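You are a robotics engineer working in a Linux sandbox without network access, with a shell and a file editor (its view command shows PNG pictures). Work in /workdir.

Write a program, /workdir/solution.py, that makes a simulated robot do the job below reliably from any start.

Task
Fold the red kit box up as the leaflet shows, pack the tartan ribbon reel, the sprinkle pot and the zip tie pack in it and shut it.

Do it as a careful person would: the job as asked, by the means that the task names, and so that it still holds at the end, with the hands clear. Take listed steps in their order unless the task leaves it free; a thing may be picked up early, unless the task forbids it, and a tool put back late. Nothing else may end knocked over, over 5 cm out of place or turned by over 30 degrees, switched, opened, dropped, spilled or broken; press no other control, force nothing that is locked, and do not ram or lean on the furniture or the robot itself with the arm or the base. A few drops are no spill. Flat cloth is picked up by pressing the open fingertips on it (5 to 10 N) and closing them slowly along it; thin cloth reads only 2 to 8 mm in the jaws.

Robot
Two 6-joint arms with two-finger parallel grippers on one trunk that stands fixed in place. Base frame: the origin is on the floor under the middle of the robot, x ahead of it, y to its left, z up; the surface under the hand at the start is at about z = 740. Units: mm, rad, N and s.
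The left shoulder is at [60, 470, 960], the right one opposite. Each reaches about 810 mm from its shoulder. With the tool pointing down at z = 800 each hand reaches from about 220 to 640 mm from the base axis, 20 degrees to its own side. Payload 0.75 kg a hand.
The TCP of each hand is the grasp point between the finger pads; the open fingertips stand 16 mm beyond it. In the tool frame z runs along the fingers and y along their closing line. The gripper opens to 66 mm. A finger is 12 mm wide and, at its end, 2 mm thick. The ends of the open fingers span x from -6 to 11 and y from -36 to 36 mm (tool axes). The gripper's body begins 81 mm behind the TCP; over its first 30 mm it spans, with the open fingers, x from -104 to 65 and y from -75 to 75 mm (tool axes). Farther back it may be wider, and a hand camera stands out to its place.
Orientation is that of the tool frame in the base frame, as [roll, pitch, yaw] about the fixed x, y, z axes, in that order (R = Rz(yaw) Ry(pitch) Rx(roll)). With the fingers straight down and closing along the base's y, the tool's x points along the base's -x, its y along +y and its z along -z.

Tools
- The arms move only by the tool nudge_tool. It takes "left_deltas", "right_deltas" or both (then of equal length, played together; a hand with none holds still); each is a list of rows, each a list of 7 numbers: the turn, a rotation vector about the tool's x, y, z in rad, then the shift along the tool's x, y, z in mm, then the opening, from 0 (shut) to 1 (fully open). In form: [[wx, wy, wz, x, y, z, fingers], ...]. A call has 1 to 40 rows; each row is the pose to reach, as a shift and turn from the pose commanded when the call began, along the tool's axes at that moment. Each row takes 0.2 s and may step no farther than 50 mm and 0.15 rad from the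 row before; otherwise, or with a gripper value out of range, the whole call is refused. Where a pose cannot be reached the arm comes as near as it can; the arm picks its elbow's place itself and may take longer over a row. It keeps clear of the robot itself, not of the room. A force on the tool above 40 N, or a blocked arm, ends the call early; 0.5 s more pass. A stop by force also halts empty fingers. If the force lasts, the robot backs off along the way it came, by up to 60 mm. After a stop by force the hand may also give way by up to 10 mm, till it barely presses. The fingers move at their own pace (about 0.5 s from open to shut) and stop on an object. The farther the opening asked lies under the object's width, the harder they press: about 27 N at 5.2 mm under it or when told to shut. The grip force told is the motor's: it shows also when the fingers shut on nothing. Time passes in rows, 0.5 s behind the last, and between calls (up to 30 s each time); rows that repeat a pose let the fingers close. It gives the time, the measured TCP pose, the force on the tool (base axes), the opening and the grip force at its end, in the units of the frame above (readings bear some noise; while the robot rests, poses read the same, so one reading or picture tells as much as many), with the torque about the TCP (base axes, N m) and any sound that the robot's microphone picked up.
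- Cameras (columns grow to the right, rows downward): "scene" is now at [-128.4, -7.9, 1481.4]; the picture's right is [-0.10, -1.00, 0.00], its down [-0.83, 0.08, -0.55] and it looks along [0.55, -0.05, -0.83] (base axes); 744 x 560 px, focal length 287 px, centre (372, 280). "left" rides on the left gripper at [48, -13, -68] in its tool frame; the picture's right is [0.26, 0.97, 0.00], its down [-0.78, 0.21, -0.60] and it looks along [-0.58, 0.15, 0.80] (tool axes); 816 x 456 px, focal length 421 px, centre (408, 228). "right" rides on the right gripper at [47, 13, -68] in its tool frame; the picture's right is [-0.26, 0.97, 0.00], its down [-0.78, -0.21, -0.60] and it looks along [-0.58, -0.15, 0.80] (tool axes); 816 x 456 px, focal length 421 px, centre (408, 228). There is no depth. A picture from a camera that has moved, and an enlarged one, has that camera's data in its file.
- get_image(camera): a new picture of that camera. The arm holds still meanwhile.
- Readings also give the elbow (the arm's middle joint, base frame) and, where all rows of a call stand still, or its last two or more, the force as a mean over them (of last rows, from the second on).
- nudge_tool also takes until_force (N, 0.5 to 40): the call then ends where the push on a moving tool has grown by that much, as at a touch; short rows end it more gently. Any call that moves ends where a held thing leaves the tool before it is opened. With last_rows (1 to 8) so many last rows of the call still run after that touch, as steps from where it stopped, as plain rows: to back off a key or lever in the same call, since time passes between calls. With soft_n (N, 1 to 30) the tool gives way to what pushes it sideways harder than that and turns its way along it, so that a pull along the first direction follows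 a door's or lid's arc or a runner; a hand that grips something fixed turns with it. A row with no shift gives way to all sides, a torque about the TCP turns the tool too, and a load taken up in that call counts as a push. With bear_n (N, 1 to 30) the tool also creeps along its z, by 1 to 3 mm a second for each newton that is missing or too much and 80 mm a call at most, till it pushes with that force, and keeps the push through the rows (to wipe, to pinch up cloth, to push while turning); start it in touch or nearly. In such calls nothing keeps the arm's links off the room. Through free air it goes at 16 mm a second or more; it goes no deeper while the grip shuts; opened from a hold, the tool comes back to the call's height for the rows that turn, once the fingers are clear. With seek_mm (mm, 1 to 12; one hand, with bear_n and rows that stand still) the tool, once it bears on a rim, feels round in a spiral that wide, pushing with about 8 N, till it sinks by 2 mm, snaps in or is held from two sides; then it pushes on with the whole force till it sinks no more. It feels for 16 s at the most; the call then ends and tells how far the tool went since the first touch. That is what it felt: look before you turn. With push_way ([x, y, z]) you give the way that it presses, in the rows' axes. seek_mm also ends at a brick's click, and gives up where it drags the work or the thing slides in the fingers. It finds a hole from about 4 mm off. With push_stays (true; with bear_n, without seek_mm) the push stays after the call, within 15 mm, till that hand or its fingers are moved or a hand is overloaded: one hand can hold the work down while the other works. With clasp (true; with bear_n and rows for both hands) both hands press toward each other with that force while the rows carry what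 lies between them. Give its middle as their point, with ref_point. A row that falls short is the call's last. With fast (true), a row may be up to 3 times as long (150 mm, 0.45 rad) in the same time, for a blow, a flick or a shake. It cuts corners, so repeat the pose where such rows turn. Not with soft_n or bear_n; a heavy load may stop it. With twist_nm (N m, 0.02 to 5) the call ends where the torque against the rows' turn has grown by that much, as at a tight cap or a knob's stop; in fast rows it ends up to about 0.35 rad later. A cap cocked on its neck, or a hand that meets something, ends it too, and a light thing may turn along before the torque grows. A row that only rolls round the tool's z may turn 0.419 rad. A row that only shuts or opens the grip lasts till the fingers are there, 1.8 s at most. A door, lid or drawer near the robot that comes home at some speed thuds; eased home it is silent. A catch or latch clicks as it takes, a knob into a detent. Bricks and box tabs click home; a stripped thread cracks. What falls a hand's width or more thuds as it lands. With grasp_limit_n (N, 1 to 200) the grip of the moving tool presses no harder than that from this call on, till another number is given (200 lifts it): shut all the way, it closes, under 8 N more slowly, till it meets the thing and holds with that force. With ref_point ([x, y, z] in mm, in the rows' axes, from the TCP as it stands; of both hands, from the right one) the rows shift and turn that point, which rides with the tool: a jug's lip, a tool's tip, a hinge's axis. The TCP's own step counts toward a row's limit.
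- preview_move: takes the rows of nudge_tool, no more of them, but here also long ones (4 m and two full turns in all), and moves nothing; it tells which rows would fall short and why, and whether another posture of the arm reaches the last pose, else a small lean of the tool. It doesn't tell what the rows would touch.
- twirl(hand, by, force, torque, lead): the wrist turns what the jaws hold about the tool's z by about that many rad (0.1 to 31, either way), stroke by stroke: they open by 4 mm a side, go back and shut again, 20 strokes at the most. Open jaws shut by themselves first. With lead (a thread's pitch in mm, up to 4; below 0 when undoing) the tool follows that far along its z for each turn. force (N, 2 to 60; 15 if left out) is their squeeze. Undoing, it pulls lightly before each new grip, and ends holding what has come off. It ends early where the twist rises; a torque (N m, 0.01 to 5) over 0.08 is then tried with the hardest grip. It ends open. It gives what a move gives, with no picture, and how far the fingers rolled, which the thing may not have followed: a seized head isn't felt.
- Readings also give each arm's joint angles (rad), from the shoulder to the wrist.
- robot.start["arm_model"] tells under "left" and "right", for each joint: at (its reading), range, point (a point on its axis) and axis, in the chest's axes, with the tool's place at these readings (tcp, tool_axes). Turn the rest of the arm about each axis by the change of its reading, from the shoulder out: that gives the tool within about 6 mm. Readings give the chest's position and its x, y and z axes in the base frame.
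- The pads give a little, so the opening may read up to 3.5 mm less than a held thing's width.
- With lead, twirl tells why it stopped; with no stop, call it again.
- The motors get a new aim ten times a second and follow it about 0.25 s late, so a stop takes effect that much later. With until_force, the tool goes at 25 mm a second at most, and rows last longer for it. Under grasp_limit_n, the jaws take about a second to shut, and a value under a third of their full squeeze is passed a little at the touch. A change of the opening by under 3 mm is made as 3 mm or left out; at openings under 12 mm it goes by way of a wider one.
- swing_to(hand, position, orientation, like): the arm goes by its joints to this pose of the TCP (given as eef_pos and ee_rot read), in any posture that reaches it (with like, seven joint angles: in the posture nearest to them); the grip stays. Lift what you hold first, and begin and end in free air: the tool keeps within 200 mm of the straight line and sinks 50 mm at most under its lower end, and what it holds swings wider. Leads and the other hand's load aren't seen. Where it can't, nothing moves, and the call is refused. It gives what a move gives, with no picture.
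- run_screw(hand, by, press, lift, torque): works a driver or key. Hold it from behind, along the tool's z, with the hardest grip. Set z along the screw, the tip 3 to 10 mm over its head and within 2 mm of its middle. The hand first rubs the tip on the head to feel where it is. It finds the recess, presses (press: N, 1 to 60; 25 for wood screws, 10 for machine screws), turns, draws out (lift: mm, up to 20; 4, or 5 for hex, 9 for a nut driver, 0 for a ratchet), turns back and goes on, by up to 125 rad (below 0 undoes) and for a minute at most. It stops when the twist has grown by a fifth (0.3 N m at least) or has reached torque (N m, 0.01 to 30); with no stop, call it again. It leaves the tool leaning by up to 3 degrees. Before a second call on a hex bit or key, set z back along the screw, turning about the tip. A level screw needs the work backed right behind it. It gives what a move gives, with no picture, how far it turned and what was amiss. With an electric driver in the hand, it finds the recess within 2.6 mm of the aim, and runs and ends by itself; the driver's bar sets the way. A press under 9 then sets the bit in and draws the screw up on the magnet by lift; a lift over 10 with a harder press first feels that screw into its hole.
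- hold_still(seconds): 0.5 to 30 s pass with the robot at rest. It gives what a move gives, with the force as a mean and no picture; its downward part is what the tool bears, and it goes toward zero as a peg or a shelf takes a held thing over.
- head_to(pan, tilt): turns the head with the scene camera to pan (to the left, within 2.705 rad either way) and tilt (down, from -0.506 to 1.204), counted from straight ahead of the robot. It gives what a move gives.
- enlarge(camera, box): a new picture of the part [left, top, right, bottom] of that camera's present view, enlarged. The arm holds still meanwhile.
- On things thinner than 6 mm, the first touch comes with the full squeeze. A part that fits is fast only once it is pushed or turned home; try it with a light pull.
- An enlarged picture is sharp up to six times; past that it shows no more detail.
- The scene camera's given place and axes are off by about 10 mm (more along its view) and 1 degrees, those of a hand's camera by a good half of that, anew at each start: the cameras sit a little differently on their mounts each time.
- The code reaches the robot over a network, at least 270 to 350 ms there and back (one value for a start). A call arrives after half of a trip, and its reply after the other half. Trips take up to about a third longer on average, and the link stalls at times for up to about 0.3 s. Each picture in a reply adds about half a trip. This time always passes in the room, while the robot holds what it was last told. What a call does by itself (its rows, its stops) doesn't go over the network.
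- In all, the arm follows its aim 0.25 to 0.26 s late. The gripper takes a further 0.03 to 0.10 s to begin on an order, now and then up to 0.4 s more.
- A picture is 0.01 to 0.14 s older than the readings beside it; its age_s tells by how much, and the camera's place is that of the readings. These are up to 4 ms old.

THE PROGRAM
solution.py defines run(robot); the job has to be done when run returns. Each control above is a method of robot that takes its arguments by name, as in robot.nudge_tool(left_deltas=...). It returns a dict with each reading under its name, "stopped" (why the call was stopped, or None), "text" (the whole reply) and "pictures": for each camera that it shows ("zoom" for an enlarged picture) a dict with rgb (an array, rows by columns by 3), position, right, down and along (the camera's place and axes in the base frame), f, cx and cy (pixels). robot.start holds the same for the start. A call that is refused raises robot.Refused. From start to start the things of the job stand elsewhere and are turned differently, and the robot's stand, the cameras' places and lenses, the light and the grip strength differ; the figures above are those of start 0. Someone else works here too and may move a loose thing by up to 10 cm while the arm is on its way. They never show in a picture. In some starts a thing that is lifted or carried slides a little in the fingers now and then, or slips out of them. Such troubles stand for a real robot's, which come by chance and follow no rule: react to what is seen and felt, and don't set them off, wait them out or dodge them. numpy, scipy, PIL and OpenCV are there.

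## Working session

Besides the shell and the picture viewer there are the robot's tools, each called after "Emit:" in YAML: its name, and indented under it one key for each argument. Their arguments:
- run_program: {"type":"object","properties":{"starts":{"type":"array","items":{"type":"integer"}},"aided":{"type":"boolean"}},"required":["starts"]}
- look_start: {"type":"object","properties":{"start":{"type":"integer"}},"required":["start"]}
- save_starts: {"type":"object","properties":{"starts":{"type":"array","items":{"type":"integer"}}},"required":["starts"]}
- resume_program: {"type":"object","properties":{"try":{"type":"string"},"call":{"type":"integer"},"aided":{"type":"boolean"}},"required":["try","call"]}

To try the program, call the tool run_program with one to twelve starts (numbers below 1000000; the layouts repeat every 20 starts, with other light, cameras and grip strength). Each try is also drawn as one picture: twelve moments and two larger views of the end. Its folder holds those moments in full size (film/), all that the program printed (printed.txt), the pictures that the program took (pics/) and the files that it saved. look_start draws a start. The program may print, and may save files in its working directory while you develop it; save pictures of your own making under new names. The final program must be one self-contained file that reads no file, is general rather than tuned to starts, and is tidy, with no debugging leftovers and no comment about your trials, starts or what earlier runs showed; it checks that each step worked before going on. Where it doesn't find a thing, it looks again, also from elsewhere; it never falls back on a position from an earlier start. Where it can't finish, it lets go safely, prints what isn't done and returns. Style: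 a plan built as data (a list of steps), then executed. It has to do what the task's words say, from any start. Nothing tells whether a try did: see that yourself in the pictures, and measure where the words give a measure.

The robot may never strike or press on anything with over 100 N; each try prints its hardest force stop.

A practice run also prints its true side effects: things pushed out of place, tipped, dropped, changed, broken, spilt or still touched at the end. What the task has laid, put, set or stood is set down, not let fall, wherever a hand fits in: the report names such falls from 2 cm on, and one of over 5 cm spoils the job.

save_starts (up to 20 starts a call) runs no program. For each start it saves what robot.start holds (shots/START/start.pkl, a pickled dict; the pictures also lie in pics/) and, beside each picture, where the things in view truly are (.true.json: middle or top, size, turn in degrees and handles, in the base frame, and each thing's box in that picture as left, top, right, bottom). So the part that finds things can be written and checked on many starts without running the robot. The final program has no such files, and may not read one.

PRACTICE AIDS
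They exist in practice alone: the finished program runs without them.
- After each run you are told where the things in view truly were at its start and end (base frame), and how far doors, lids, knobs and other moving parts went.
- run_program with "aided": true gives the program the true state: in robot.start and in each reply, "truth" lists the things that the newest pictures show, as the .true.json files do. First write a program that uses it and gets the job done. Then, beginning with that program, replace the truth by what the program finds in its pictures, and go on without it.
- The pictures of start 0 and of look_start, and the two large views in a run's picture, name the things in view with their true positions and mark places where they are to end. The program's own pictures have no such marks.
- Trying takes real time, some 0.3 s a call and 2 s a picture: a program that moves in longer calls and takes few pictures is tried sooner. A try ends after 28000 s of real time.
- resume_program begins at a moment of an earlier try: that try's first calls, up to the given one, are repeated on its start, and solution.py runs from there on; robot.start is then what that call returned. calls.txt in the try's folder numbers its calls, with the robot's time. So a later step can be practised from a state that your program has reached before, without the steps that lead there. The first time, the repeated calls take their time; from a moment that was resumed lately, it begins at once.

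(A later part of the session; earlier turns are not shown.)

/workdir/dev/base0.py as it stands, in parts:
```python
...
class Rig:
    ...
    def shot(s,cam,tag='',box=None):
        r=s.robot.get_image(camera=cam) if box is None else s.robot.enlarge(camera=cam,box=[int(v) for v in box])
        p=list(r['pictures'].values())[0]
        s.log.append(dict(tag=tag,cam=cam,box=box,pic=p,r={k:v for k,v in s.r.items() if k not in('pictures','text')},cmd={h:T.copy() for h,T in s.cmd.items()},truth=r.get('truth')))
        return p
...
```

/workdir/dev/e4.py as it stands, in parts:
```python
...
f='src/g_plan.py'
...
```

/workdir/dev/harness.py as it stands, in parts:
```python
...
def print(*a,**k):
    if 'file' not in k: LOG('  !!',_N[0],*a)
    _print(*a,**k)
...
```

```bash
cd /workdir; ls src; cat src/z_run.py; grep -n "def stroke" -A60 src/*.py | cut -d- -f3- | head -120
```

```text
a_base.py
b_arm.py
c_box.py
d_sight.py
e_table.py
f_rig.py
g_plan.py
h_calib.py
i_walls.py
j_lid.py
k_items.py
z_run.py
# ---------------------------------------------------------------------------- the plan
# A step says what it is to do, how, how to look at what came of it, when it is done, and
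# which earlier steps a failed try may undo.

Step = namedtuple('Step', 'text act look done undoes', defaults=((),))
TRIES = 5


def creases(guesses):
    return partial(measure, guesses=guesses)


def folding(name, act, low, high, least, others={}):
    """A crease is done at its least angle, or a degree under that for each try made."""
    return Step(f'fold the {name}', act, creases({name: (low, high), **others}),
                lambda job: job.angles[name] >= least - job.attempt)


def packing(name):
    return Step(f'pack the {name}', partial(pack, name=name), partial(find_item, name=name),
                partial(is_packed, name=name))


def make_plan(job):
    """The steps in the leaflet's order; first comes the side for which the blank lies better."""
    order = ('right', 'left') if job.box[0, 3] > 385 else ('left', 'right')
    standing = {'lid': (-15, 50), 'back wall': (10, 55)}
    sides = [folding(f'{side} side', partial(fold_side, side=side), 0, 112, 92,
                     dict.fromkeys(family(f'{side} side')[1:], (-70, 10))) for side in order]
    ears = [folding(f'{side} {end} ear', partial(fold_ear, side=side, end=end), -60, 110, least,
                    {f'{side} side': (70, 104)})
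            for side in order[::-1] for end, least in (('back', 88), ('front', 79))]
    lift = Step('lift the lid off the table', lift_lid, creases({}),
                lambda job: flap_edge(job)[2] > 8)
    lid_folds = [*(folding(f'{side} wing', partial(fold_wing, side=side), 0, 110, 92,
                           {**standing, 'flap': (-40, 60)}) for side in ('right', 'left')),
                 folding('flap', fold_flap, -40, 85, 35, standing)]
    return [
        *sides,
        *ears,
        Step('raise the front wall', raise_front,
             creases({'front wall': (0, 45), 'wall top': (0, 36)}),
             lambda job: job.angles['front wall'] > 18),
        Step('tuck the inner wall in', tuck_front, look_at_roll, roll_is_down),
        lift,
        Step('raise the back wall', raise_back, creases({'back wall': (0, 50), 'lid': (0, 50)}),
             lambda job: job.angles['back wall'] > 18, [lift]),
        *lid_folds,
        *map(packing, ITEMS),
        Step('shut the lid', shut_lid, look_at_lid, lid_is_shut, lid_folds)]


PREPARATION = [Step('find the blank', calibrate, lambda job: None, lambda job: job.calibrated)]


def attempt(job, step):
    """Makes one try at a step and looks at what came of it; says whether that could be seen."""
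    try:
        try:
            step.act(job)
        except Moved:
            let_go(job, *SIGN)
        except Stuck as trouble:
            print(f'Trying to {step.text}: {trouble}.')
            back_off(job)
        step.look(job)
        return True
    except Stuck as trouble:
        print(f'After trying to {step.text}: {trouble}.')
        return False


def execute(job, steps):
    """Carries the steps out in their order; gives those that are left undone."""
    for k, step in enumerate(steps):
        seen, tries, job.attempt = True, 0, 0
        while not (seen and step.done(job)):
            if tries == TRIES:
                return steps[k:]
            if tries:
                execute(job, step.undoes)
            job.attempt = tries
            seen = attempt(job, step)
            job.attempt = tries = tries + 1
    return []


def run(robot):
    job = Job(robot)
    undone = execute(job, PREPARATION) or execute(job, make_plan(job))
    if undone:
        try:
            back_off(job)
        except Stuck as trouble:
            print(f'Parking the hands: {trouble}.')
        print('Not done: ' + '; '.join(step.text for step in undone)
              + ('.' if job.calibrated else '; and so all of the job.'))
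src/g_plan.py:177:def strokes(job, keys, braced=False, **options):
    """Takes each hand through its keys, all in the same time.

    In a braced stroke of one hand, the other, which holds the box down, pushes against it.
    """
    paths = {}
    for hand in keys:
        arm = job.arms[hand]
        arm.trim, path = np.zeros(6), [(arm.goal(), arm.gap, arm.push)]
        for k in keys[hand]:
            (A, gap, push), T, force = path[-1], job.box @ k.T, job.box[:3, :3] @ k.push
            n = max(count_steps(A, T, k.step, k.step / 90), int(norm(force - push) / 6 + .99))
            path += [(between(A, T, t), gap + (k.gap - gap) * t, push + (force - push) * t)
                     for t in np.minimum(np.arange(1, n + 1 + k.rest) / n, 1)]
        paths[hand] = path[1:]
        if braced:
            holder = job.arms[OTHER[hand]]
            paths[holder.hand] = [
                (holder.goal(), holder.gap, holder.push * UP - 0.6 * push * (X + Y))
                for *_, push in path[1:]]
    n = max(map(len, paths.values()))
    job.play({hand: [path[int(np.ceil((k + 1) * len(path) / n)) - 1] for k in range(n)]
              for hand, path in paths.items()}, **options)


src/g_plan.py:202:def stroke(job, hand, keys, **options):
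    strokes(job, {hand: keys}, **options)


def present(job, hand):
    """The key that a hand is at."""
    arm = job.arms[hand]
    return Key(inv(job.box) @ arm.goal(), arm.gap, job.box[:3, :3].T @ arm.push)


def shortfall(job, hand):
    """By how much the fingertips have fallen short of their goal, in the box frame."""
    goal, there = apply(job.arms[hand].goal(), tip()), apply(job.where(hand), tip())
    return job.box[:3, :3].T @ (goal - there)


def settle(job, hand, tolerance=2, tries=2):
    """Leans on the joints until the hand is where it is meant to be."""
    arm = job.arms[hand]
    for _ in range(tries):
        if norm(shortfall(job, hand)) < tolerance:
            break
        arm.trim = np.clip(arm.trim + arm.q - job.joints(hand), -.05, .05)
        job.play({hand: [(arm.goal(), arm.gap, arm.push)] * 2})


def let_go(job, *hands):
    """Eases off whichever of the hands is pressing, and lifts it."""
    for hand in hands:
        if norm(job.arms[hand].push) > 0:
            k = present(job, hand)
            stroke(job, hand, [lifted(k, 0), lifted(k, 25)])


def park(job, *hands):
    let_go(job, *hands)
    for hand in sorted(hands, key=lambda h: -job.arms[h].goal()[2, 3]):
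        if count_steps(job.arms[hand].goal(), PARKED[hand], 20, 0.2) > 1:
            go(job, hand, PARKED[hand], job.arms[hand].gap)


def back_off(job):
    """Frees both hands after a mishap and brings them to their parking places."""
    for hand, arm in job.arms.items():
        k = Key(inv(job.box) @ job.where(hand), FULL_GAP, rest=3)
        if job.where(hand)[2, 3] < 980:
            for keys in ([k, drawn_back(k, 45, 9)], [k, lifted(k, 45)], [k]):
                try:
                    stroke(job, hand, keys, grasp_limit_n=200)
                    break
                except Stuck:
                    arm.q = job.joints(hand)
    for hand in SIGN:
        try:
            park(job, hand)
        except Stuck:
            job.arms[hand].q = job.joints(hand)
        job.swing(hand, PARKED[hand])


def measure(job, guesses):
```

```bash
cd /workdir; python3 - <<'E'
import glob,cv2,numpy as np,json
fs=sorted(glob.glob('runs/156_start188/pics/*_zoom.png'),key=lambda f:int(f.split('/')[-1].split('_')[0]))
enl=[int(l.split()[0]) for l in open('runs/156_start188/calls.txt') if 'enlarge' in l]
print(len(fs),len(enl))
m=dict(zip(enl[::-1],fs[::-1]))
ims=[]
for n in (240,244,248,252,256,260,264,269,288,297,301,339):
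    im=cv2.imread(m[n]); im=cv2.resize(im,(560,420)); cv2.putText(im,str(n),(5,25),0,0.9,(0,255,255),2); ims.append(im)
cv2.imwrite('/tmp/shot.png',np.vstack([np.hstack(ims[i:i+3]) for i in range(0,len(ims),3)]))
E
```

```text
77 77
```

View /tmp/shot.png

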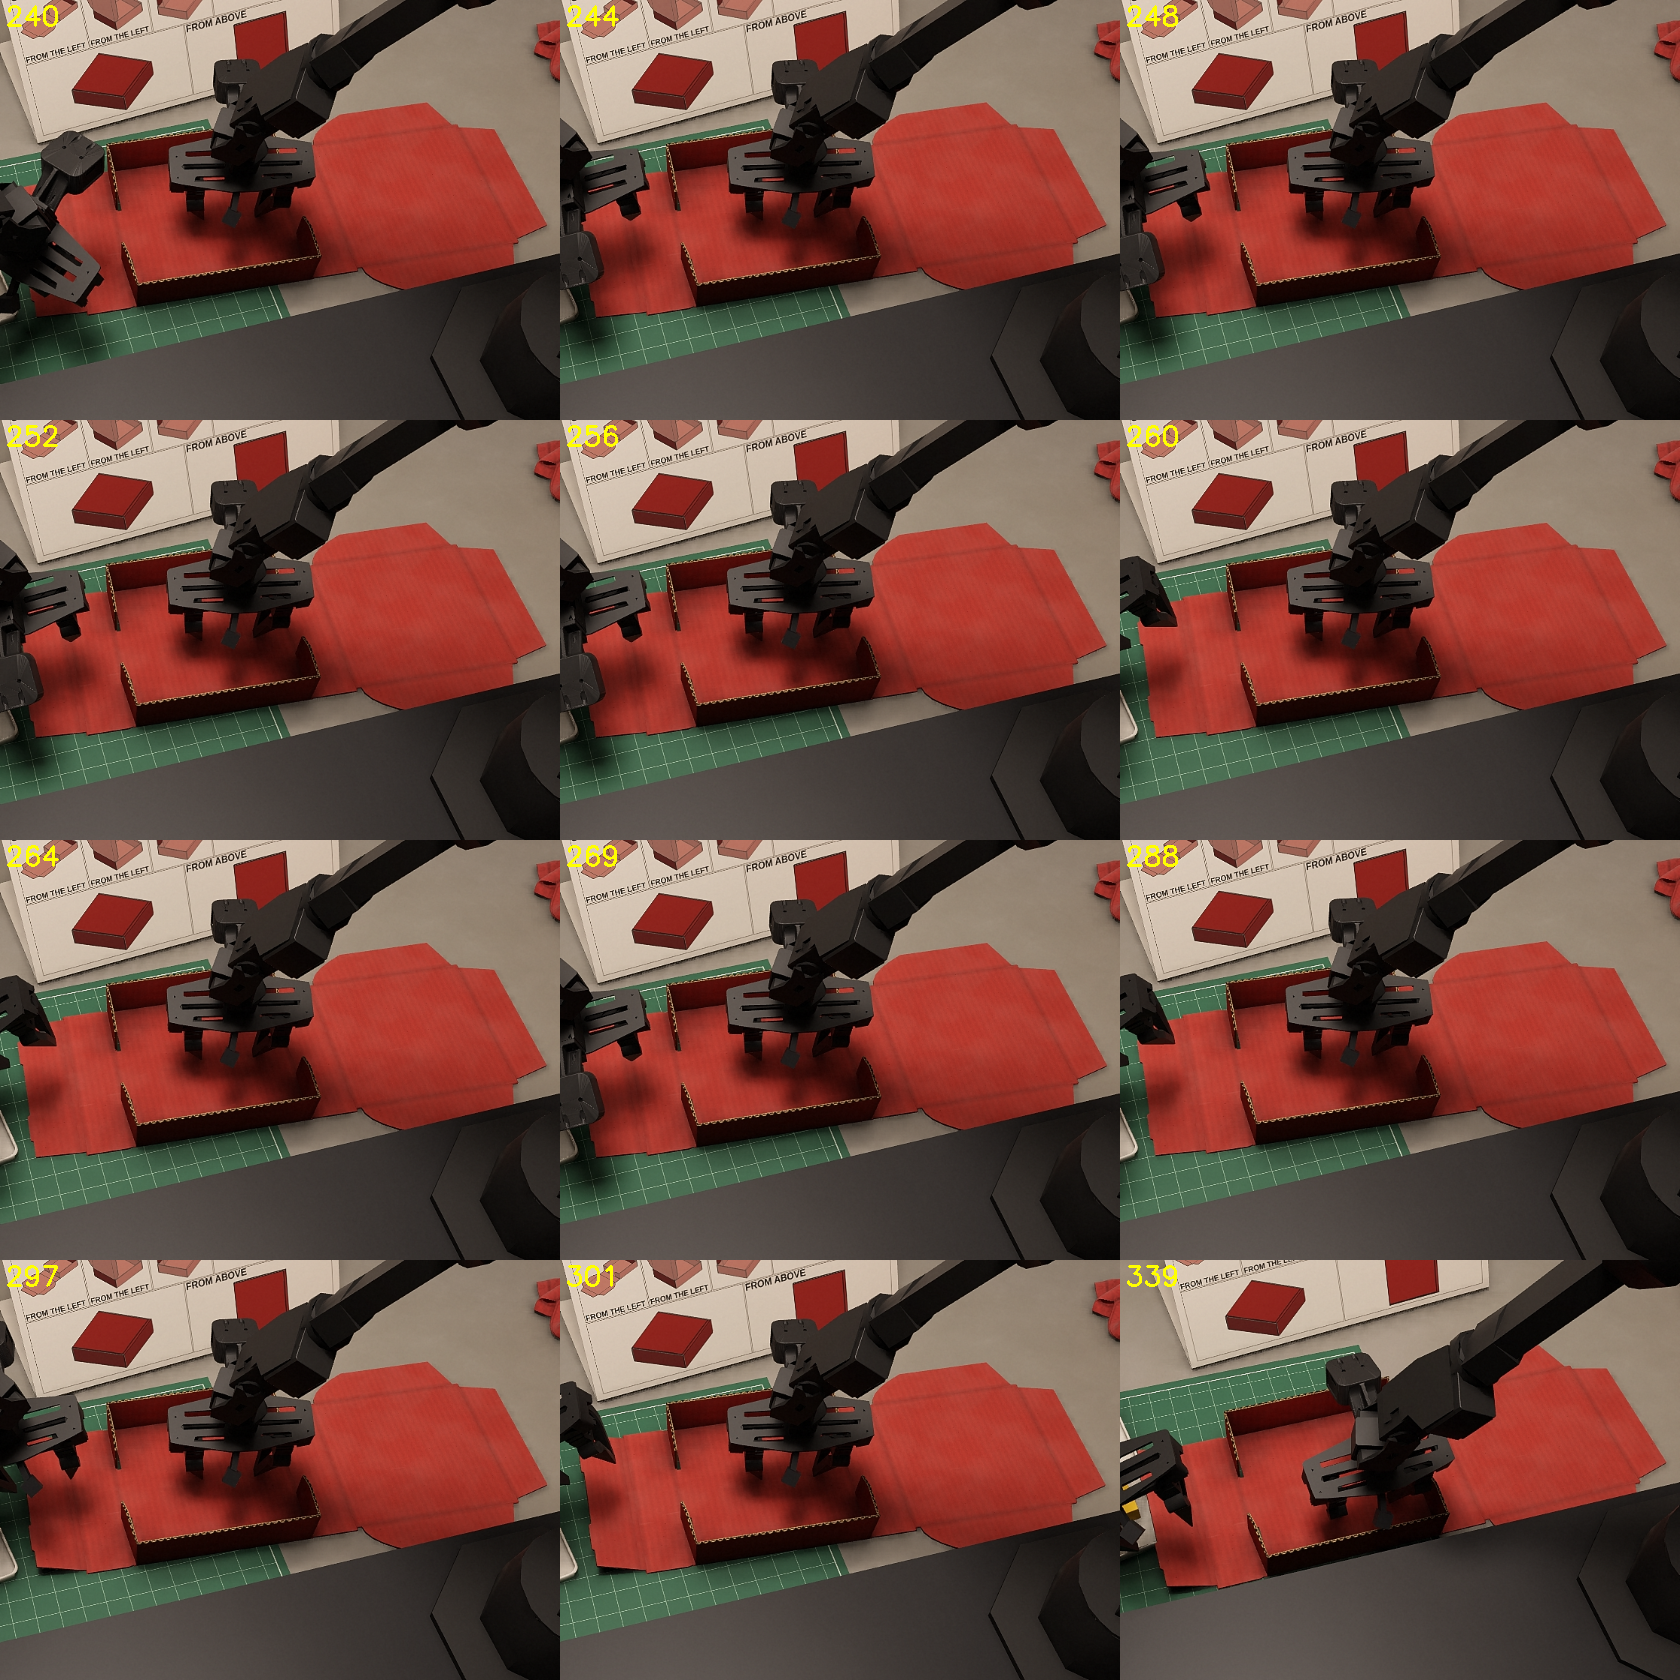

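```bash
cd /workdir; cat mk.sh; cat dev/harness.py; ls dev | tr '\n' ' '; cat dev/sc.py; cat dev/mkstate.py; cat dev/lg.sh
```

```text
#!/bin/bash
# mk.sh final | mk.sh dev [STOP text] [state.pkl] [extra.py]
cd /workdir
python3 - "$@" <<'PY'
import sys,glob,base64
a=sys.argv[1:]+['']*4
s='\n\n'.join(open(f).read().rstrip('\n')+'\n' for f in sorted(glob.glob('src/[a-z]_*.py')))
if a[0]=='dev':
    s+="\nSTOP=%r\nSTATE=%r\n"%(a[1],[base64.b64encode(open(f,'rb').read()).decode() for f in a[2].split(',') if f])+open('dev/harness.py').read()+(open(a[3]).read() if a[3] else '')
open('solution.py','w').write(s)
PY
python3 -c "import solution" && wc -l solution.py

# ---- dev harness
import pickle as _pk, base64 as _b64, time as _time, traceback as _tb
np.set_printoptions(suppress=True,linewidth=200,precision=1)
_L=open('log.txt','w'); _D=open('detail.txt','w'); _SH=[]; _N=[0]; _TR={'A':dict(FLAT),'B':None,'raw':None}
def LOG(*a): print(*a,file=_L,flush=True); print(*a,file=_D,flush=True)
def _tname(n): return n[12:].replace('lid flap','flap').replace('lid wing','wing')
def _ab(n): return ''.join(w[0] for w in n.split())
def _short(t): return '(%.0f,%.0f)'%tuple(t[:2,3]) if isinstance(t,np.ndarray) and t.ndim==2 else '('+','.join(_short(v) for v in t)+')' if isinstance(t,(tuple,list,np.ndarray)) else str(t) if isinstance(t,str) or t is None else '%g'%round(float(t),1)
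def _xyh(B): return '%.0f %.0f %.1f'%(B[0,3],B[1,3],heading(B)%360)
def _truth(truth,B):
    A=_TR['A']; T={_tname(t['name']):t for t in truth if t['name'].startswith('red kit box')}
    for n,t in T.items():
        if 'now' in t: A[n]=t['now']
    ns=[n for n in T if n in FLAT and 'wing' not in n and 'ear' not in n]
    P=np.array([apply(place(n,A),PANELS[n].hinge) for n in ns]+[[0,0,1.5]]*('' in T)); Q=np.array([T[n]['pivot'] for n in ns]+([T['']['centre']] if '' in T else []))
    if len(P)>1 and B is not None: _TR['B']=on_table(*least_squares(lambda x:(apply(on_table(*x),P)-Q)[:,:2].ravel(),[*B[:2,3],heading(B)]).x)
    _TR['raw']=truth
_call=Job.call
def _c(self,name,**kw):
    try: r=_call(self,name,**kw)
    except Stuck as e: _N[0]+=1; LOG('   #',_N[0],e,self.reply.get('stopped') or '',[(h[0],apply(inv(self.box)@self.where(h),tip()).round().tolist()) for h in self.arms if self.box is not None]); raise
    _N[0]+=1
    if r.get('truth'): _truth(r['truth'],self.box)
    if 'pictures' in r and r['pictures']:
        p=list(r['pictures'].values())[0]
        _SH.append(dict(n=_N[0],cam=kw.get('camera'),zoom=name=='enlarge',png=cv2.imencode('.png',p['rgb'])[1].tobytes(),pic={k:v for k,v in p.items() if k!='rgb'},truth=r.get('truth'),box=self.box,angles=dict(self.angles),mount=self.scene_mount,
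            reply={k:v for k,v in self.reply.items() if k not in('pictures','text','truth')},arms={h:dict(a.__dict__) for h,a in self.arms.items()}))
    elif 't' in r:
        extra=[l for l in r['text'].split('\n') if not l.startswith(('t:','left_','right_','chest','head','stops so')) and 'joints allow' not in l]
        if extra: LOG('   #',_N[0],extra)
        if self.box is not None:
            Bi=inv(self.box); I=lambda v:' '.join('%.0f'%x for x in v); o='%d %s t%.0f'%(_N[0],name[:4],r['t'])
            for h,a in self.arms.items():
                if h+'_deltas' in kw or a.push.any() or kw.get('hand')==h:
                    o+=' | %s%s at %s short %s push %s F %s gap %.0f grip %.1f'%(h[0],len(kw.get(h+'_deltas',[])),I(apply(Bi@self.where(h),tip())),I(shortfall(self,h)),I(Bi[:3,:3]@a.push),I(Bi[:3,:3]@r[h+'_wrist_force']),r[h+'_opening'],r[h+'_grasp_force'])
            _print(o,file=_D,flush=True)
    return r
Job.call=_c
_look=Job.look
def _lk(self,guesses={},*a,**k):
    t=_time.process_time()
    try: seen=_look(self,guesses,*a,**k)
    except Stuck as e: LOG('  look',_N[0],'FAILED',e); _SH[-1]['guesses']=guesses; raise
    _SH[-1]['guesses']=guesses; B=_TR['B']; A=_TR['A']
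    s=' '.join('%s%s%.0f'%(_ab(n),'=' if n in seen else '?',self.angles[n])+('/%.0f'%A[n] if B is not None else '') for n in HINGES if n in guesses or B is not None and abs(A[n]-self.angles[n])>5)
    LOG('  look',_N[0],_xyh(self.box),'' if B is None else 'err %.1f %.1f %.1f'%(*(self.box-B)[:2,3],(heading(self.box)-heading(B)+180)%360-180),s)
    return seen
Job.look=_lk
_arr=arrange
def arrange(job,*a,**k):
    t=_time.process_time(); r=_arr(job,*a,**k)
    LOG('  plan',_N[0],*['%s %.1f %s'%(c.hand[0],c.cost,_short(c.tag)) for c in r],'cpu %.1f'%(_time.process_time()-t)); return r
_slide=slide
def slide(job,goal,ch): LOG('  slide',_N[0],_xyh(job.box),'->',_xyh(goal),[c.hand[0]+_short(c.tag) for c in ch]); return _slide(job,goal,ch)
def _plain(v):
    if isinstance(v,Block): return ('Block',*v)
    if isinstance(v,dict): return {k:_plain(x) for k,x in v.items()}
    return v
def _fancy(v):
    if isinstance(v,tuple) and len(v)==4 and isinstance(v[0],str): return Block(*v[1:])
    if isinstance(v,dict): return {k:_fancy(x) for k,x in v.items()}
    return v
def _mark(job,text):
    st={k:_plain(v) for k,v in job.__dict__.items() if k not in('robot','reply','scene','arms')}
    st.update(arms={h:dict(a.__dict__) for h,a in job.arms.items()},scene={k:v for k,v in job.scene.__dict__.items() if k in('f','centre','camera','size')},N=_N[0],text=text,TA=dict(_TR['A']),order=_ORDER[0],reply={k:v for k,v in job.reply.items() if k not in('pictures','truth')})
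    _pk.dump(st,open('state_%d.pkl'%_N[0],'wb'))
_ORDER=[None]
def _restore(robot):
    sts=[_pk.loads(_b64.b64decode(s)) for s in STATE]
    r=robot.hold_still(seconds=0.5)
    st=sts[0] if len(sts)==1 else min(sts,key=lambda s:abs(s['reply']['t']-r['t'])/10+norm(np.subtract(s['reply']['left_eef_pos'],r['left_eef_pos']))+norm(np.subtract(s['reply']['right_eef_pos'],r['right_eef_pos'])))
    st['N']+=r is not robot.start; job=Job.__new__(Job); _N[0]=st.pop('N'); text=st.pop('text'); _TR['A']=st.pop('TA'); _ORDER[0]=st.pop('order'); arms=st.pop('arms'); sc=st.pop('scene')
    job.__dict__.update({k:_fancy(v) for k,v in st.items()}); job.robot=robot; job.arms={}; m=re.search(r'stops so far: (\d+)',job.reply['text']+r['text']); job.stops=int(m[1]) if m else 0
    if 't' in robot.start: job.reply=robot.start
    for h,d in arms.items(): job.arms[h]=Arm.__new__(Arm); job.arms[h].__dict__.update({'adrift':False,**d})
    job.scene=View.__new__(View); job.scene.__dict__.update(sc); return job,text
_att=attempt
class _Enough(Exception): pass
def attempt(job,step):
    if STOP and STOP in step.text: _mark(job,step.text); LOG('STOP',_N[0]); raise _Enough()
    LOG(step.text.upper(),'try',job.attempt,'call',_N[0],'t %.0f'%job.reply['t']); _mark(job,step.text)
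    return _att(job,step)
_print=print
def print(*a,**k):
    if 'file' not in k: LOG('  !!',_N[0],*a)
    _print(*a,**k)
def run(robot):
    job=None
    try:
        if STATE: job,text=_restore(robot)
        else: job,text=Job(robot),None
        undone=execute(job,PREPARATION)
        if not undone:
            if _ORDER[0] is None: _ORDER[0]=job.box
            B,job.box=job.box,_ORDER[0]; steps=make_plan(job); job.box=B; names=[s.text for s in steps]
            if 'EXTRA' in globals(): EXTRA(job)
            text={'roll the inner wall down':'tuck the inner wall in','click the tabs home':'tuck the inner wall in'}.get(text,text)
            undone=execute(job,steps[names.index(text) if text in names else 0:])
        if undone: print('NOT DONE',undone[0].text); back_off(job)
    except _Enough: pass
    except Exception: print(_tb.format_exc()[-900:])
    finally:
        LOG('END',_N[0],'t %.0f cpu %.0f'%(job.reply['t'],_time.process_time())); _pk.dump(_SH,open('shots.pkl','wb'))
_spot=spot_shape
def spot_shape(view,shape,*a):
    b,m=_spot(view,shape,*a); n=[k for k,v in ITEMS.items() if v.block is shape.block]
    t=[t for t in _TR['raw'] or [] if n and t['name']==n[0]]
    LOG('  spot',_N[0],n[0][:6] if n else 'thing',_xyh(b.pose),'merit %.2f'%m,'err %.1f %.1f yaw %.0f tilt %s'%(*(b.pose[:2,3]-t[0]['centre'][:2]),(heading(b.pose)-t[0]['yaw']+90)%180-90 if not is_round(n[0]) else 0,t[0].get('tilt')) if t else '')
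    return b,m
_fa=fit_arms
_LASTFIT=[0]
def fit_arms(*a): _LASTFIT[0]=_fa(*a); return _LASTFIT[0]
_cal=calibrate
def _calib(job):
    _cal(job); LOG('  calib %.2f'%_LASTFIT[0],*[(h[0],np.degrees(a.offsets).round(1).tolist(),a.tool[:3,3].round(1).tolist()) for h,a in job.arms.items()],list(job.things))
PREPARATION[0]=PREPARATION[0]._replace(act=_calib)
arr_dbg.py base0.py c1.py c2.py c3.py c4.py c5.py c6.py cal.py cal2.py cal3.py crop.py dbg1.py dry.py dry2.py dryall.sh e1.py e10.py e11.py e12.py e13.py e14.py e15.py e16.py e17.py e18.py e2.py e3.py e4.py e5.py e6.py e7.py e8.py e9.py ends.py expl.py fing.py flat.py fm.py forces.py front_states harness.py keep kin.py lay.py ld.py lg.sh lid.py mem.py mkstate.py model.py mont.py moves.py near.py off.py ortho.npy packed.py plan.py relook.py rig.py sc.py scoops.py sh.py shot.py show.py shutlook.py sides.py st.py state_089_start105_274.pkl state_102_start120_261.pkl state_102_start122_113.pkl state_102_start123_278.pkl sub.py t1.py t10.py t2.py t3.py t4.py t5.py t6.py t7.py t8.py t9.py tilt.py tools.py top.py v1.py v2.py v20.py v3.py v4.py v5.py why.py x_ajar.py x_drop.py x_front.py x_items.py x_jam.py x_lowlid.py x_onetry.py x_plat.py x_press.py x_pry.py x_raise.py x_raw.py x_relook.py x_scoop.py x_sync.py x_tuck.py x_tuck2.py x_tuck3.py x_tuckdbg.py x_tuckfine.py x_view.py zipdbg.py import sys,glob,re,numpy as np
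for d in sorted(sum((glob.glob('/workdir/runs/%s_*'%r) for r in sys.argv[1:]),[])):
    L=open(d+'/detail.txt').read().split('\n'); print(d.split('/')[-1]); cur=[]; step=None
    for l in L:
        m=re.match(r'([A-Z][A-Z ]+) try',l)
        if m: step=m[1]; continue
        if step!='RAISE THE FRONT WALL': continue
        if l.startswith('  plan') or '!!' in l or l.startswith('   true') and sum(abs(float(v)) for v in l.split()[1:])>0.5: print(l[:120])
        if l.startswith('  plan'): cur=[]
        if re.match(r'\d+ nudg',l) and '| l' in l and '| r' in l:
            P={}
            for part in l.split('|')[1:]:
                g=re.search(r'at (\S+) (\S+) (\S+) short (\S+) (\S+) (\S+) push (\S+) (\S+) (\S+) F (\S+) (\S+) (\S+) gap (\S+) grip (\S+)',part); P[part.strip()[0]]=np.array(g.groups(),float)
            if P['l'][7]>1 and P['r'][8]<-12: cur.append(P)
        elif cur and l.startswith('  look'):
            print('   ',*['%.0f@%.0f,%.0f(%.0f)'%(2*p['l'][13],p['l'][2],p['l'][5],p['l'][7]) for p in cur],'W%.0f H%.0f'%tuple(max(np.linalg.norm(p[h][9:12]) for p in cur) for h in 'lr'),' '.join(l.split()[2:5]),' '.join(l.split()[9:])); cur=[]
# mkstate.py RUN N : state at picture call N, from the last state before it
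import sys,pickle,glob,re
run,n=sys.argv[1],int(sys.argv[2]); d='/workdir/runs/'+run
m=max(k for k in (int(re.findall(r'_(\d+)\.pkl',f)[-1]) for f in glob.glob(d+'/state_*.pkl')) if k<n)
st=pickle.load(open(d+'/state_%d.pkl'%m,'rb')); sh=[s for s in pickle.load(open(d+'/shots.pkl','rb')) if s['n']==n][0]
st.update(N=n,arms=sh['arms'],box=sh['box'],angles=sh['angles'],reply={**sh['reply'],'text':''})
pickle.dump(st,open('/workdir/dev/state_%s_%d.pkl'%(run,n),'wb')); print('dev/state_%s_%d.pkl'%(run,n))
#!/bin/bash
# lg.sh RUN [from-text] : compact log (no plain looks)
f=$(ls -d /workdir/runs/$1*)/log.txt
awk -v p="$2" 'p==""||index($0,p){on=1} on' $f | grep -v -E '^  look [0-9]+ [-0-9. ]+(err [-0-9. ]+)?$' | sed -E 's/ err [-0-9.]+ [-0-9.]+ [-0-9.]+ / /; s/ cpu [0-9.]+$//' | cut -c1-${3:-170}
```

```bash
cd /workdir; sed -n 1,176p src/g_plan.py; sed -n 255,420p src/g_plan.py
```

```text
# ---------------------------------------------------------------------------- planning and moving
# A stroke is a list of keys in the box frame: a tool pose, the opening, the force to push
# with, the mm to go in a row and the rows to rest. A choice is one way to make a stroke.

Key = namedtuple('Key', 'T gap push step rest', defaults=(NOTHING, 6, 0))
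Choice = namedtuple('Choice', 'cost hand keys tag spheres', defaults=(None,))
ASIDE = {'left': pose(DOWN, (340, 260, 960)), 'right': pose(DOWN, (340, -380, 960))}
PARKED = {'left': pose(DOWN, (330, 480, 1000)), 'right': pose(DOWN, (330, -560, 1000))}


def key(R, point, touch, *rest, **named):
    """The key that has the tool's point touch at a point of the box frame."""
    return Key(pose(R, np.asarray(point, float) - R @ touch), *rest, **named)


def lifted(k, height, step=12):
    return k._replace(T=shifted(k.T, height * UP), push=NOTHING, step=step, rest=0)


def drawn_back(k, length, step=12):
    return k._replace(T=shifted(k.T, -length * k.T[:3, 2]), push=NOTHING, step=step, rest=0)


def low_corner(R):
    """The x of the fingertip's edge that is lowest at this orientation."""
    return TIP_X[0] if R[2, 0] > 0.02 else TIP_X[1] if R[2, 0] < -0.02 else tip()[0]


def leaning(lean, toward, flip):
    """The tool leaning back toward a bearing, with the jaws across the lean."""
    way = np.array([cos(toward), sin(toward), 0])
    return frame(-way * tan(lean) - UP, flip * cross(UP, way))


def bearing(B, hand, spot):
    """The direction of the hand's shoulder from a spot, in the box frame."""
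    d = apply(inv(B), SHOULDER[hand])[:2] - spot
    return np.degrees(np.arctan2(d[1], d[0]))


def strain(q):
    """How awkward a posture is; infinite where it is of no use."""
    if margin(q) < 0.1 or q[2] < 0.35 or q[4] < 0.25:
        return np.inf
    excess = ((1.2 - q[2]) / 0.35, (0.62 - q[2]) / 0.1, (0.55 - q[4]) / 0.2,
              (0.35 - margin(q)) / 0.2, (abs(q[3]) - 0.8) / 0.6)
    return sum(max(0, e) ** 2 for e in excess)


class Room:
    """What the hands keep clear of when the box stands at B, but for the things to touch."""

    def __init__(self, job, B, touch=(), least=4):
        self.B, self.least = B, least
        blocks = [b for name, b in {**job.things, **job.items}.items() if name not in touch]
        self.things = len(blocks)
        blocks += [block._replace(pose=B @ block.pose)
                   for name, block in job.packed.items() if name not in touch]
        for name, F in zip(NAMES, places(job.angles)):
            corners = CORNERS[name]
            if name not in touch and apply(F, corners)[:, 2].max() > 6:
                blocks.append(Block(B @ F, corners.min(0), corners.max(0) + CARD * UP))
        self.poses, self.low, self.high = (np.array(column) for column in zip(*blocks))

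    def distances(self, points):
        local = (points - self.poses[:, None, :3, 3]) @ self.poses[:, :3, :3]
        return block_distance(local, self.low[:, None], self.high[:, None]).min(1)

    def box_gap(self, angles):
        return self.distances(box_points(self.B, angles))[:self.things].min()

    def hand_gap(self, hand, T, gap):
        points = apply(T, hand_points(hand, gap))
        return min(self.distances(points).min(), points[24:, 2].min() - TABLE)

    def rate(self, choice):
        """The choice with the cost of its postures added, or None if it cannot be made."""
        postures, cost, gap = [], 0, np.inf
        for k in choice.keys:
            q = ik(choice.hand, self.B @ k.T)
            cost = max(cost, strain(q))
            if cost == np.inf or postures and np.abs(q - postures[-1]).max() > 1.5:
                return None
            postures.append(q)
        some = [*zip(postures, choice.keys)][::-max(1, len(postures) // 8)]
        for k in choice.keys[:2] + [k for _, k in some]:
            gap = min(gap, self.hand_gap(choice.hand, self.B @ k.T, k.gap))
            if gap < self.least:
                return None
        return choice._replace(cost=choice.cost + cost + (max(0, 16 - gap) / 6) ** 2,
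                               spheres=[(q, k.gap) for q, k in some])

    def rank(self, choices, count=60):
        best = sorted(filter(None, map(self.rate, choices)), key=lambda c: c.cost)[:count]
        return [c._replace(spheres=np.concatenate([arm_spheres(c.hand, *s) for s in c.spheres]))
                for c in best]


def best_pair(first, second, mismatch=lambda a, b: 0):
    """The cheapest two choices that the two hands can make together: cost and the two."""
    best = (np.inf, None, None)
    for a, b in product(first, second):
        cost = a.cost + b.cost + mismatch(a.tag, b.tag)
        if a.hand != b.hand and cost < best[0]:
            gap = sphere_gap(a.spheres, b.spheres)
            cost += np.inf if gap < 6 else (max(0, 35 - gap) / 12) ** 2
            best = min(best, (cost, a, b), key=lambda option: option[0])
    return best


def route(job, hand, T, gap):
    """A free way to T, as the poses up and across, and those down."""
    room, other, start = Room(job, job.box), job.arms[OTHER[hand]].spheres(), job.arms[hand].goal()
    random = np.random.default_rng(job.attempt)
    detours = [[], [ASIDE[hand]], [PARKED[hand]]] + [
        [shifted(between(start, T, t), random.uniform((-120, -150, 0), (60, 150, 160)))]
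        for t in random.uniform(size=40)]

    def spare(P):
        """How far the hand at P keeps from the things around it and from the other arm."""
        q = ik(hand, P)
        return np.array([room.hand_gap(hand, P, gap),
                         -np.inf if q is None else sphere_gap(arm_spheres(hand, q, gap), other)])

    def usable(P):
        q = ik(hand, P)
        return margin(q) > 0.06 and q[2] > 0.3

    def leg(E, height, clear):
        """The way from E up to a height: plumb, or else back along the tool's axis."""
        least = np.minimum((clear, 12), spare(E)) - 5
        for way in (UP, -E[:3, 2]):
            poses = line(E, shifted(E, max(0, height - E[2, 3]) / max(way[2], 0.6) * way), 23, 0.1)
            if usable(poses[-1]) and all((spare(P) > least).all() for P in poses):
                return poses
        return None

    for clear in (14 if job.calibrated else 30, 5):
        legs = {height: (leg(start, height, clear), leg(T, height, clear))
                for height in (810, 840, 870, 910, 960, 1020, 1080)}
        for vias, (height, (up, down)) in product(detours, legs.items()):
            vias = [shifted(E, max(0, height - E[2, 3]) * UP) for E in vias]
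            if not (up and down and all(map(usable, vias))):
                continue
            postures, across = [ik(hand, E) for E in (up[-1], *vias, down[-1])], []
            for a, b in zip(postures, postures[1:]):
                n = max(np.abs(b - a).max() / 0.11,
                        count_steps(fk(hand, a), fk(hand, b), 38, 0.125))
                across += [fk(hand, q) for q in np.linspace(a, b, int(n) + 2)[1:]]
            if all((spare(P) > (clear, 8)).all() for P in across[:-1]):
                return up + across, down[-2::-1] + [T]
    raise Stuck(f'there is no free way for the {hand} hand')


def go(job, hand, T, gap, check=None):
    """Takes a hand through free air to T; check is called before it comes down."""
    arm = job.arms[hand]
    if np.abs(arm.solve(T) - arm.q).max() < 0.06 and not arm.adrift:
        return stroke(job, hand, [Key(inv(job.box) @ T, gap, step=8)])
    across, down = route(job, hand, T, max(gap, arm.gap))
    path = [(P, arm.gap if k < 2 else gap, NOTHING) for k, P in enumerate(across + down)]
    arm.trim = np.zeros(6)
    if check or arm.adrift:
        job.play({hand: path[:len(across)]})
        path = path[len(across):]
    if arm.adrift:
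        job.swing(hand, arm.goal())
    if check:
        check()
    job.play({hand: path})


def reach(job, hand, keys, check=None):
    go(job, hand, job.box @ keys[0].T, keys[0].gap, check)


        try:
            park(job, hand)
        except Stuck:
            job.arms[hand].q = job.joints(hand)
        job.swing(hand, PARKED[hand])


def measure(job, guesses):
    """Looks at creases, and takes the hands out of the view until the first can be seen."""
    idle = [hand for hand in SIGN if not job.arms[hand].push.any()]
    for hands in ((), idle[:1], idle, SIGN):
        park(job, *hands)
        try:
            if shows(job.look(guesses), guesses):
                return
        except Stuck:
            pass
    raise Stuck('the box cannot be made out')


# ---------------------------------------------------------------------------- holding and sliding

def press_keys(R, spot, gap, force, level=CARD):
    touch = (low_corner(R), 0, TIP_Z)
    return [key(R, (*spot, level + 19), touch, gap), key(R, (*spot, level + 1), touch, gap),
            key(R, (*spot, level), touch, gap, -force * UP)]


def holds(job, B, hands, spots):
    """The ways to hold the box down with open fingertips at one of the spots (x, y, force)."""
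    room, found, lightest = Room(job, B), [], min(spot[2] for spot in spots)
    for hand, (*spot, force) in product(hands, spots):
        found += room.rank([
            Choice((lean / 45) ** 2 + (force - lightest) / 3, hand,
                   press_keys(leaning(lean, bearing(B, hand, spot) + swing, flip), spot, 60, force),
                   spot)
            for lean, swing, flip in product((12, 24, 34, 44), (-45, -20, 0, 25), (1, -1))], 14)
    return sorted(found, key=lambda choice: choice.cost)


def make_way(job, choice):
    """Takes the other hand off if it stands where this choice needs room."""
    other = OTHER[choice.hand]
    let_go(job, *SIGN)
    if sphere_gap(job.arms[other].spheres(), choice.spheres) < 30:
        go(job, other, ASIDE[other], job.arms[other].gap)


def hold_down(job, hold):
    make_way(job, hold)
    reach(job, hold.hand, hold.keys, job.check_box)
    stroke(job, hold.hand, hold.keys[1:3])
    job.check_box()


def sliders(job, goal):
    """Where to press to slide the box: with one hand if it needn't turn, or else with both."""
    room, arrived, ranked = Room(job, job.box), Room(job, goal), []
    reaches = {'left': (-30, -65) + (-130, -180) * int(job.angles['front wall'] < 5),
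               'right': (30, 65) + (130, 230) * int(job.angles['back wall'] < 5)}
    turning = abs(heading(inv(job.box) @ goal)) > 0.1
    for hand, ys in reaches.items():
        choices = []
        for spot, lean, swing, flip in product(product((-55, 0, 55), ys), (8, 20, 28, 36, 44),
                                               (-45, -20, 0, 30), (1, -1)):
            R = leaning(lean, bearing(job.box, hand, spot) + swing, flip)
            cost = (lean / 30) ** 2 + (-abs(spot[1]) if turning else np.hypot(*spot)) / 150
            choices.append(Choice(cost, hand, press_keys(R, spot, 0, 11), spot))
        ranked.append(room.rank(filter(None, map(arrived.rate, choices)), 40))
    if turning:
        return list(filter(None, best_pair(*ranked)[1:]))
    return sorted(ranked[0] + ranked[1], key=lambda choice: choice.cost)[:1]


def slide(job, goal, choices):
    """Slides the box over the table under the fingertips."""
    hands, start = [choice.hand for choice in choices], job.box
    make_way(job, choices[0])
    park(job, *(hand for hand in SIGN if hand not in hands))
    for choice in choices:
        reach(job, choice.hand, choice.keys, job.check_box if choice is choices[-1] else None)
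    strokes(job, {choice.hand: choice.keys[1:] for choice in choices})
    for _ in range(3):
        if len(hands) == 1:
            goal = pose(job.box[:3, :3], goal[:3, 3])
        way = line(np.eye(4), inv(job.box) @ goal, 25, 0.1)
        grips = {hand: present(job, hand) for hand in hands}
        if not all(Room(job, goal, NAMES, 0).rate(Choice(0, hand, [k], None))
                   for hand, k in grips.items()):
            break
        strokes(job, {hand: [k._replace(T=M @ k.T, step=12) for M in way]
                      for hand, k in grips.items()})
        job.box = goal
        job.look()
        if count_steps(job.box, goal, 4, 0.02) == 1 or count_steps(job.box, start, 4, 0.02) == 1:
            break
    eased = {hand: k._replace(T=shifted(k.T, -shortfall(job, hand) * (1, 1, 0)))
             for hand in hands for k in [present(job, hand)]}
    strokes(job, {hand: [k._replace(push=k.push / 2), lifted(k, 0), lifted(k, 25)]
                  for hand, k in eased.items()})


def arrange(job, home, planner, later={}, ease=1.5, enough=9):
    """Gives the planner's choices, after sliding the box near home if that serves them.

    later holds crease angles that also need room; ease is what it is worth not to slide.
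    With each try the box may come closer to the things around it.
    """
    def remoteness(B):
        turned = heading(B) % 360 - 180
        return (((B[0, 3] - home[0]) / 28) ** 2 + ((B[1, 3] - home[1]) / 70) ** 2
                + (turned / 7) ** 2)

    def clearance(B):
        room = Room(job, B)
        return min(room.box_gap(job.angles), room.box_gap({**job.angles, **later}))

    def better_place(yaws):
        best, effort, goal, tried = plan[0] + remoteness(job.box) - ease, plan[0], None, 0
        grid = product(home[0] + np.arange(-90, 31, 15), home[1] + np.arange(-180, 31, 12), yaws)
        for B in sorted((on_table(*spot) for spot in grid), key=remoteness):
            if effort < enough and remoteness(B) + effort > best or tried > 24 and best < np.inf:
                break
            if remoteness(B) < best and clearance(B) > least + 4:
                there, tried = planner(B)[0], tried + 1
                cost = there + remoteness(B) + max(0, 14 - clearance(B)) / 3
                if cost < best:
                    best, effort, goal = cost, there, B
        return goal

    least = max(1 - 4 * job.attempt, -10)
    for _ in range(2):
        plan = planner(job.box) if clearance(job.box) > least else (np.inf,)
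        now = heading(job.box) % 360
        for yaws in ([now if abs(now - yaw) < 2 else yaw for yaw in range(150, 201, 10)], [now]):
            goal = better_place(yaws)
            choices = goal is not None and sliders(job, goal)
            if choices:
                slide(job, goal, choices)
                plan = planner(job.box)
            if choices or goal is None:
                break
        if plan[0] < np.inf:
            return plan[1:]
    raise Stuck('the hands find no postures for it')


def askew(offset):
    """The cost of pushing along a line that misses the holding hand by this much."""
    return (offset / 20) ** 2 if abs(offset) < 45 else np.inf


def with_holder(job, work, touch, hands, spots, mismatch=lambda a, b: 0, least=4):
    """A planner for a stroke of one hand while the other holds the box down."""
    def planner(B):
        ranked = Room(job, B, touch, least).rank(work(B) if callable(work) else work)
        helpers = [hand for hand in hands if any(choice.hand != hand for choice in ranked)]
        return best_pair(ranked, holds(job, B, helpers, spots), mismatch)
    return planner
```

```bash
cd /workdir; cat dev/x_front.py dev/x_scoop.py | head -60; grep -n "def play" -A48 src/f_rig.py; grep -n "def look" -A40 src/f_rig.py | head -80; grep -n "def picture\|def snap\|get_image" src/*.py
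```

```text
def EXTRA(job):
    work = [Choice((lean / 4) ** 2 + (x / 60) ** 2, 'left', front_keys(*tag), tag)
            for tag in product((-20, 0, 20), (0, 4, 8), (1, -1), [(20,38)])
            for x, lean, _, tilt in [tag]]
    planner = with_holder(job, work, FRONT, ['right'], [(x, y, 19) for x, y, _ in BASE_SPOTS],
                          lambda tag, spot: askew(tag[0] - spot[0]))
    c,work,hold=planner(job.box); LOG(c,work.tag,np.round(ik('left',job.box@work.keys[2].T),2).tolist())
    hold_down(job,hold)
    for bite in (11,14,18):
        keys=front_keys(*work.tag,bite); reach(job,'left',keys); LOG('bite',bite)
        for k in keys[1:7]:
            stroke(job,'left',[k],braced=True); job.overview(); LOG('     ',[round(_TR['A'][n],1) for n in ROLL],_xyh(_TR['B']))
        stroke(job,'left',keys[7:],braced=True); job.look({'front wall': (0, 45), 'wall top': (0, 24)})
        if _TR['A']['front wall']>20: break
    raise _Enough()
def trial(job,x=0,flip=-1,tilts=(22,14,22),target=12,step=3,lagc=1,single=False,depths=(1,1,2),up=1.5,down=0.25,first=11):
    end=210.5 if 35<abs(x)<71 else 207.5; make=scooper(-Y,0,flip,tilts[0])
    def at(angles,depth,push):
        tilt=np.interp(sum(angles),(0,44,96),tilts)
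        point,way=behind(rolled(angles),(x,-end,0),-Y,depth+end-207.5,tilt)
        return scooper(-Y,0,flip,tilt)(point,push*way+min(push,up)*UP,step)
    come=[make((x,-end-9,40)),make((x,-end-9,-1),-3*UP,6,rest=1),make((x,-end,-1),first*(0.9*Y-down*UP),2)]
    reach(job,'left',come); stroke(job,'left',come[1:],braced=True); force=first; o=[]
    A=list(zip(((2,1,1),(4,4,3),(7,7,5)),depths))
    if single: stroke(job,'left',[at(a,d,target) for a,d in A],braced=True)
    else:
      for n,(a,d) in enumerate(A):
        borne=2*job.reading('left','grasp_force')
        force=force+np.clip(0.7*(target-borne),-3,3-n) if borne>4 else 5
        k,lag=at(a,d,force),max(0,shortfall(job,'left')[2])*lagc
        stroke(job,'left',[k._replace(T=shifted(k.T,lag*UP))],braced=True)
    b=2*job.reading('left','grasp_force'); z=apply(inv(job.box)@job.where('left'),tip())[2]
    k=present(job,'left'); stroke(job,'left',[k._replace(push=k.push/3),come[0]._replace(step=10)],braced=True)
    return '%.0f@%.0f'%(b,z)
def EXTRA(job):
    V=VARIANTS; R={k:[] for k in V}
    for r in range(3):
        for k,v in V.items():
            try: R[k].append(trial(job,**v))
            except Stuck as e: R[k].append('x'); LOG(e)
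            job.look()
    for k in V: LOG('RES',k,*R[k])
    raise _Enough()
VARIANTS=dict(base={},f15=dict(target=15,first=13),f9=dict(target=9,first=8),slow=dict(step=1.2),const=dict(tilts=(22,22,22)),t30=dict(tilts=(30,20,36)),t14=dict(tilts=(14,8,22)),nolag=dict(lagc=0),single=dict(single=True),deep=dict(depths=(2,4,6)),noup=dict(up=0),down=dict(down=0.7))
112:    def play(self, paths, carrying=False, **options):
113-        """Takes hands along equally long paths of (true pose, opening, push)."""
114-        rows = []
115-        for points in zip(*paths.values()):
116-            moves = [(self.arms[h], self.arms[h].q, self.arms[h].solve(T), gap, push)
117-                     for h, (T, gap, push) in zip(paths, points)]
118-            parts = int(max(np.abs(new - old).max() for _, old, new, *_ in moves) / 0.125) + 1
119-            for t in np.arange(1, parts + 1) / parts:
120-                rows.append({arm.hand: (arm.aim(old + (new - old) * t, push), gap)
121-                             for arm, old, new, gap, push in moves})
122-            for arm, *_, gap, _ in moves:
123-                arm.gap = gap
124-        holding = {hand: (arm.command, arm.gap) for hand, arm in self.arms.items()
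125-                   if hand not in paths and arm.push.any()}
126-        for _ in range(6):
127-            rows = self.send(rows, options)
128-            if rows is None:
129-                return
130-            if carrying or 'left the tool' not in self.reply['text']:
131-                break
132-            if holding:
133-                self.send([holding] * 2, {})
134-        self.halt(paths, f'a move ended early ({self.reply["stopped"] or "out of reach"})')
135-
136-    def send(self, rows, options):
137-        """Sends rows of commanded poses in calls of allowed size; gives those left after a stop."""
138-        while rows:
139-            last, sent = {hand: self.arms[hand].command for hand in rows[0]}, []
140-            deltas = {f'{hand}_deltas': [] for hand in last}
141-            while rows and len(sent) < 40:
142-                n = max(count_steps(last[h], T, 48, 0.145) for h, (T, _) in rows[0].items())
143-                sent.append(rows.pop(0) if n == 1 else {h: (between(last[h], T, 1 / n), gap)
144-                                                        for h, (T, gap) in rows[0].items()})
145-                for hand, (T, gap) in sent[-1].items():
146-                    D, last[hand] = inv(self.arms[hand].command) @ T, T
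147-                    row = np.r_[rotvec(D[:3, :3]), D[:3, 3], np.clip(gap / FULL_GAP, 0, 1)]
148-                    deltas[f'{hand}_deltas'].append(row.tolist())
149-            reply = self.call('nudge_tool', **deltas, **options)
150-            if RESET not in reply['text']:
151-                for hand in last:
152-                    self.arms[hand].command = last[hand]
153-            if reply['stopped'] or 'out of reach' in reply['text']:
154-                row = re.search(r'in row (\d+)', reply['text'])
155-                return sent[int(row.group(1)) - 1 if row else 0:] + rows
156-        return None
157-
158-    def picture(self, camera):
159-        return self.call('get_image', camera=camera)['pictures'][camera]
160-
182:    def look(self, guesses={}, *rivals):
183-        """Finds the box and the guessed creases anew; gives the creases that could be seen.
184-
185-        Rivals are other guesses at the same creases; whichever fits best counts as a whole.
186-        """
187-        def fitted(B, border):
188-            view = self.zoom(np.concatenate([box_points(B, state) for state in states]), border)
189-            fits = [follow(view, inv(B) @ view.camera, self.angles, option) for option in options]
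190-            return max(fits, key=lambda fit: fit.score), view
191-
192-        options = (guesses, *rivals)
193-        states = [{**self.angles, **{name: span[k] for name, span in option.items()}}
194-                  for option in options for k in (0, 1)] + [self.angles]
195-        fit, view = fitted(self.box, 8)
196-        if fit.share < 0.7:
197-            scene, yaws = self.overview(), heading(self.box) + np.arange(-48, 49, 4)
198-            spots = [B for option in options for B in
199-                     search(scene, expected(self.angles, option), self.box[:2, 3], yaws)[:2]]
200-            fit, view = max((fit, view), *(fitted(B, 12) for B in spots),
201-                            key=lambda pair: pair[0].share)
202-            if fit.share < 0.55:
203-                raise Stuck('the box is not to be seen')
204-        B = view.camera @ inv(fit.camera)
205-        self.box = on_table(B[0, 3], B[1, 3], heading(B))
206-        self.angles.update({name: fit.angles[name] for name in guesses
207-                            if rivals or name in fit.seen})
208-        return fit.seen
209-
210-    def check_box(self):
211-        """Follows a small shift of the box; a large one calls for a new plan."""
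212-        before = self.box
213-        self.look()
214-        if count_steps(before, self.box, 14, 0.09) > 1:
215-            raise Moved('the box has moved')
216-
217-
src/f_rig.py:158:    def picture(self, camera):
src/f_rig.py:159:        return self.call('get_image', camera=camera)['pictures'][camera]
```

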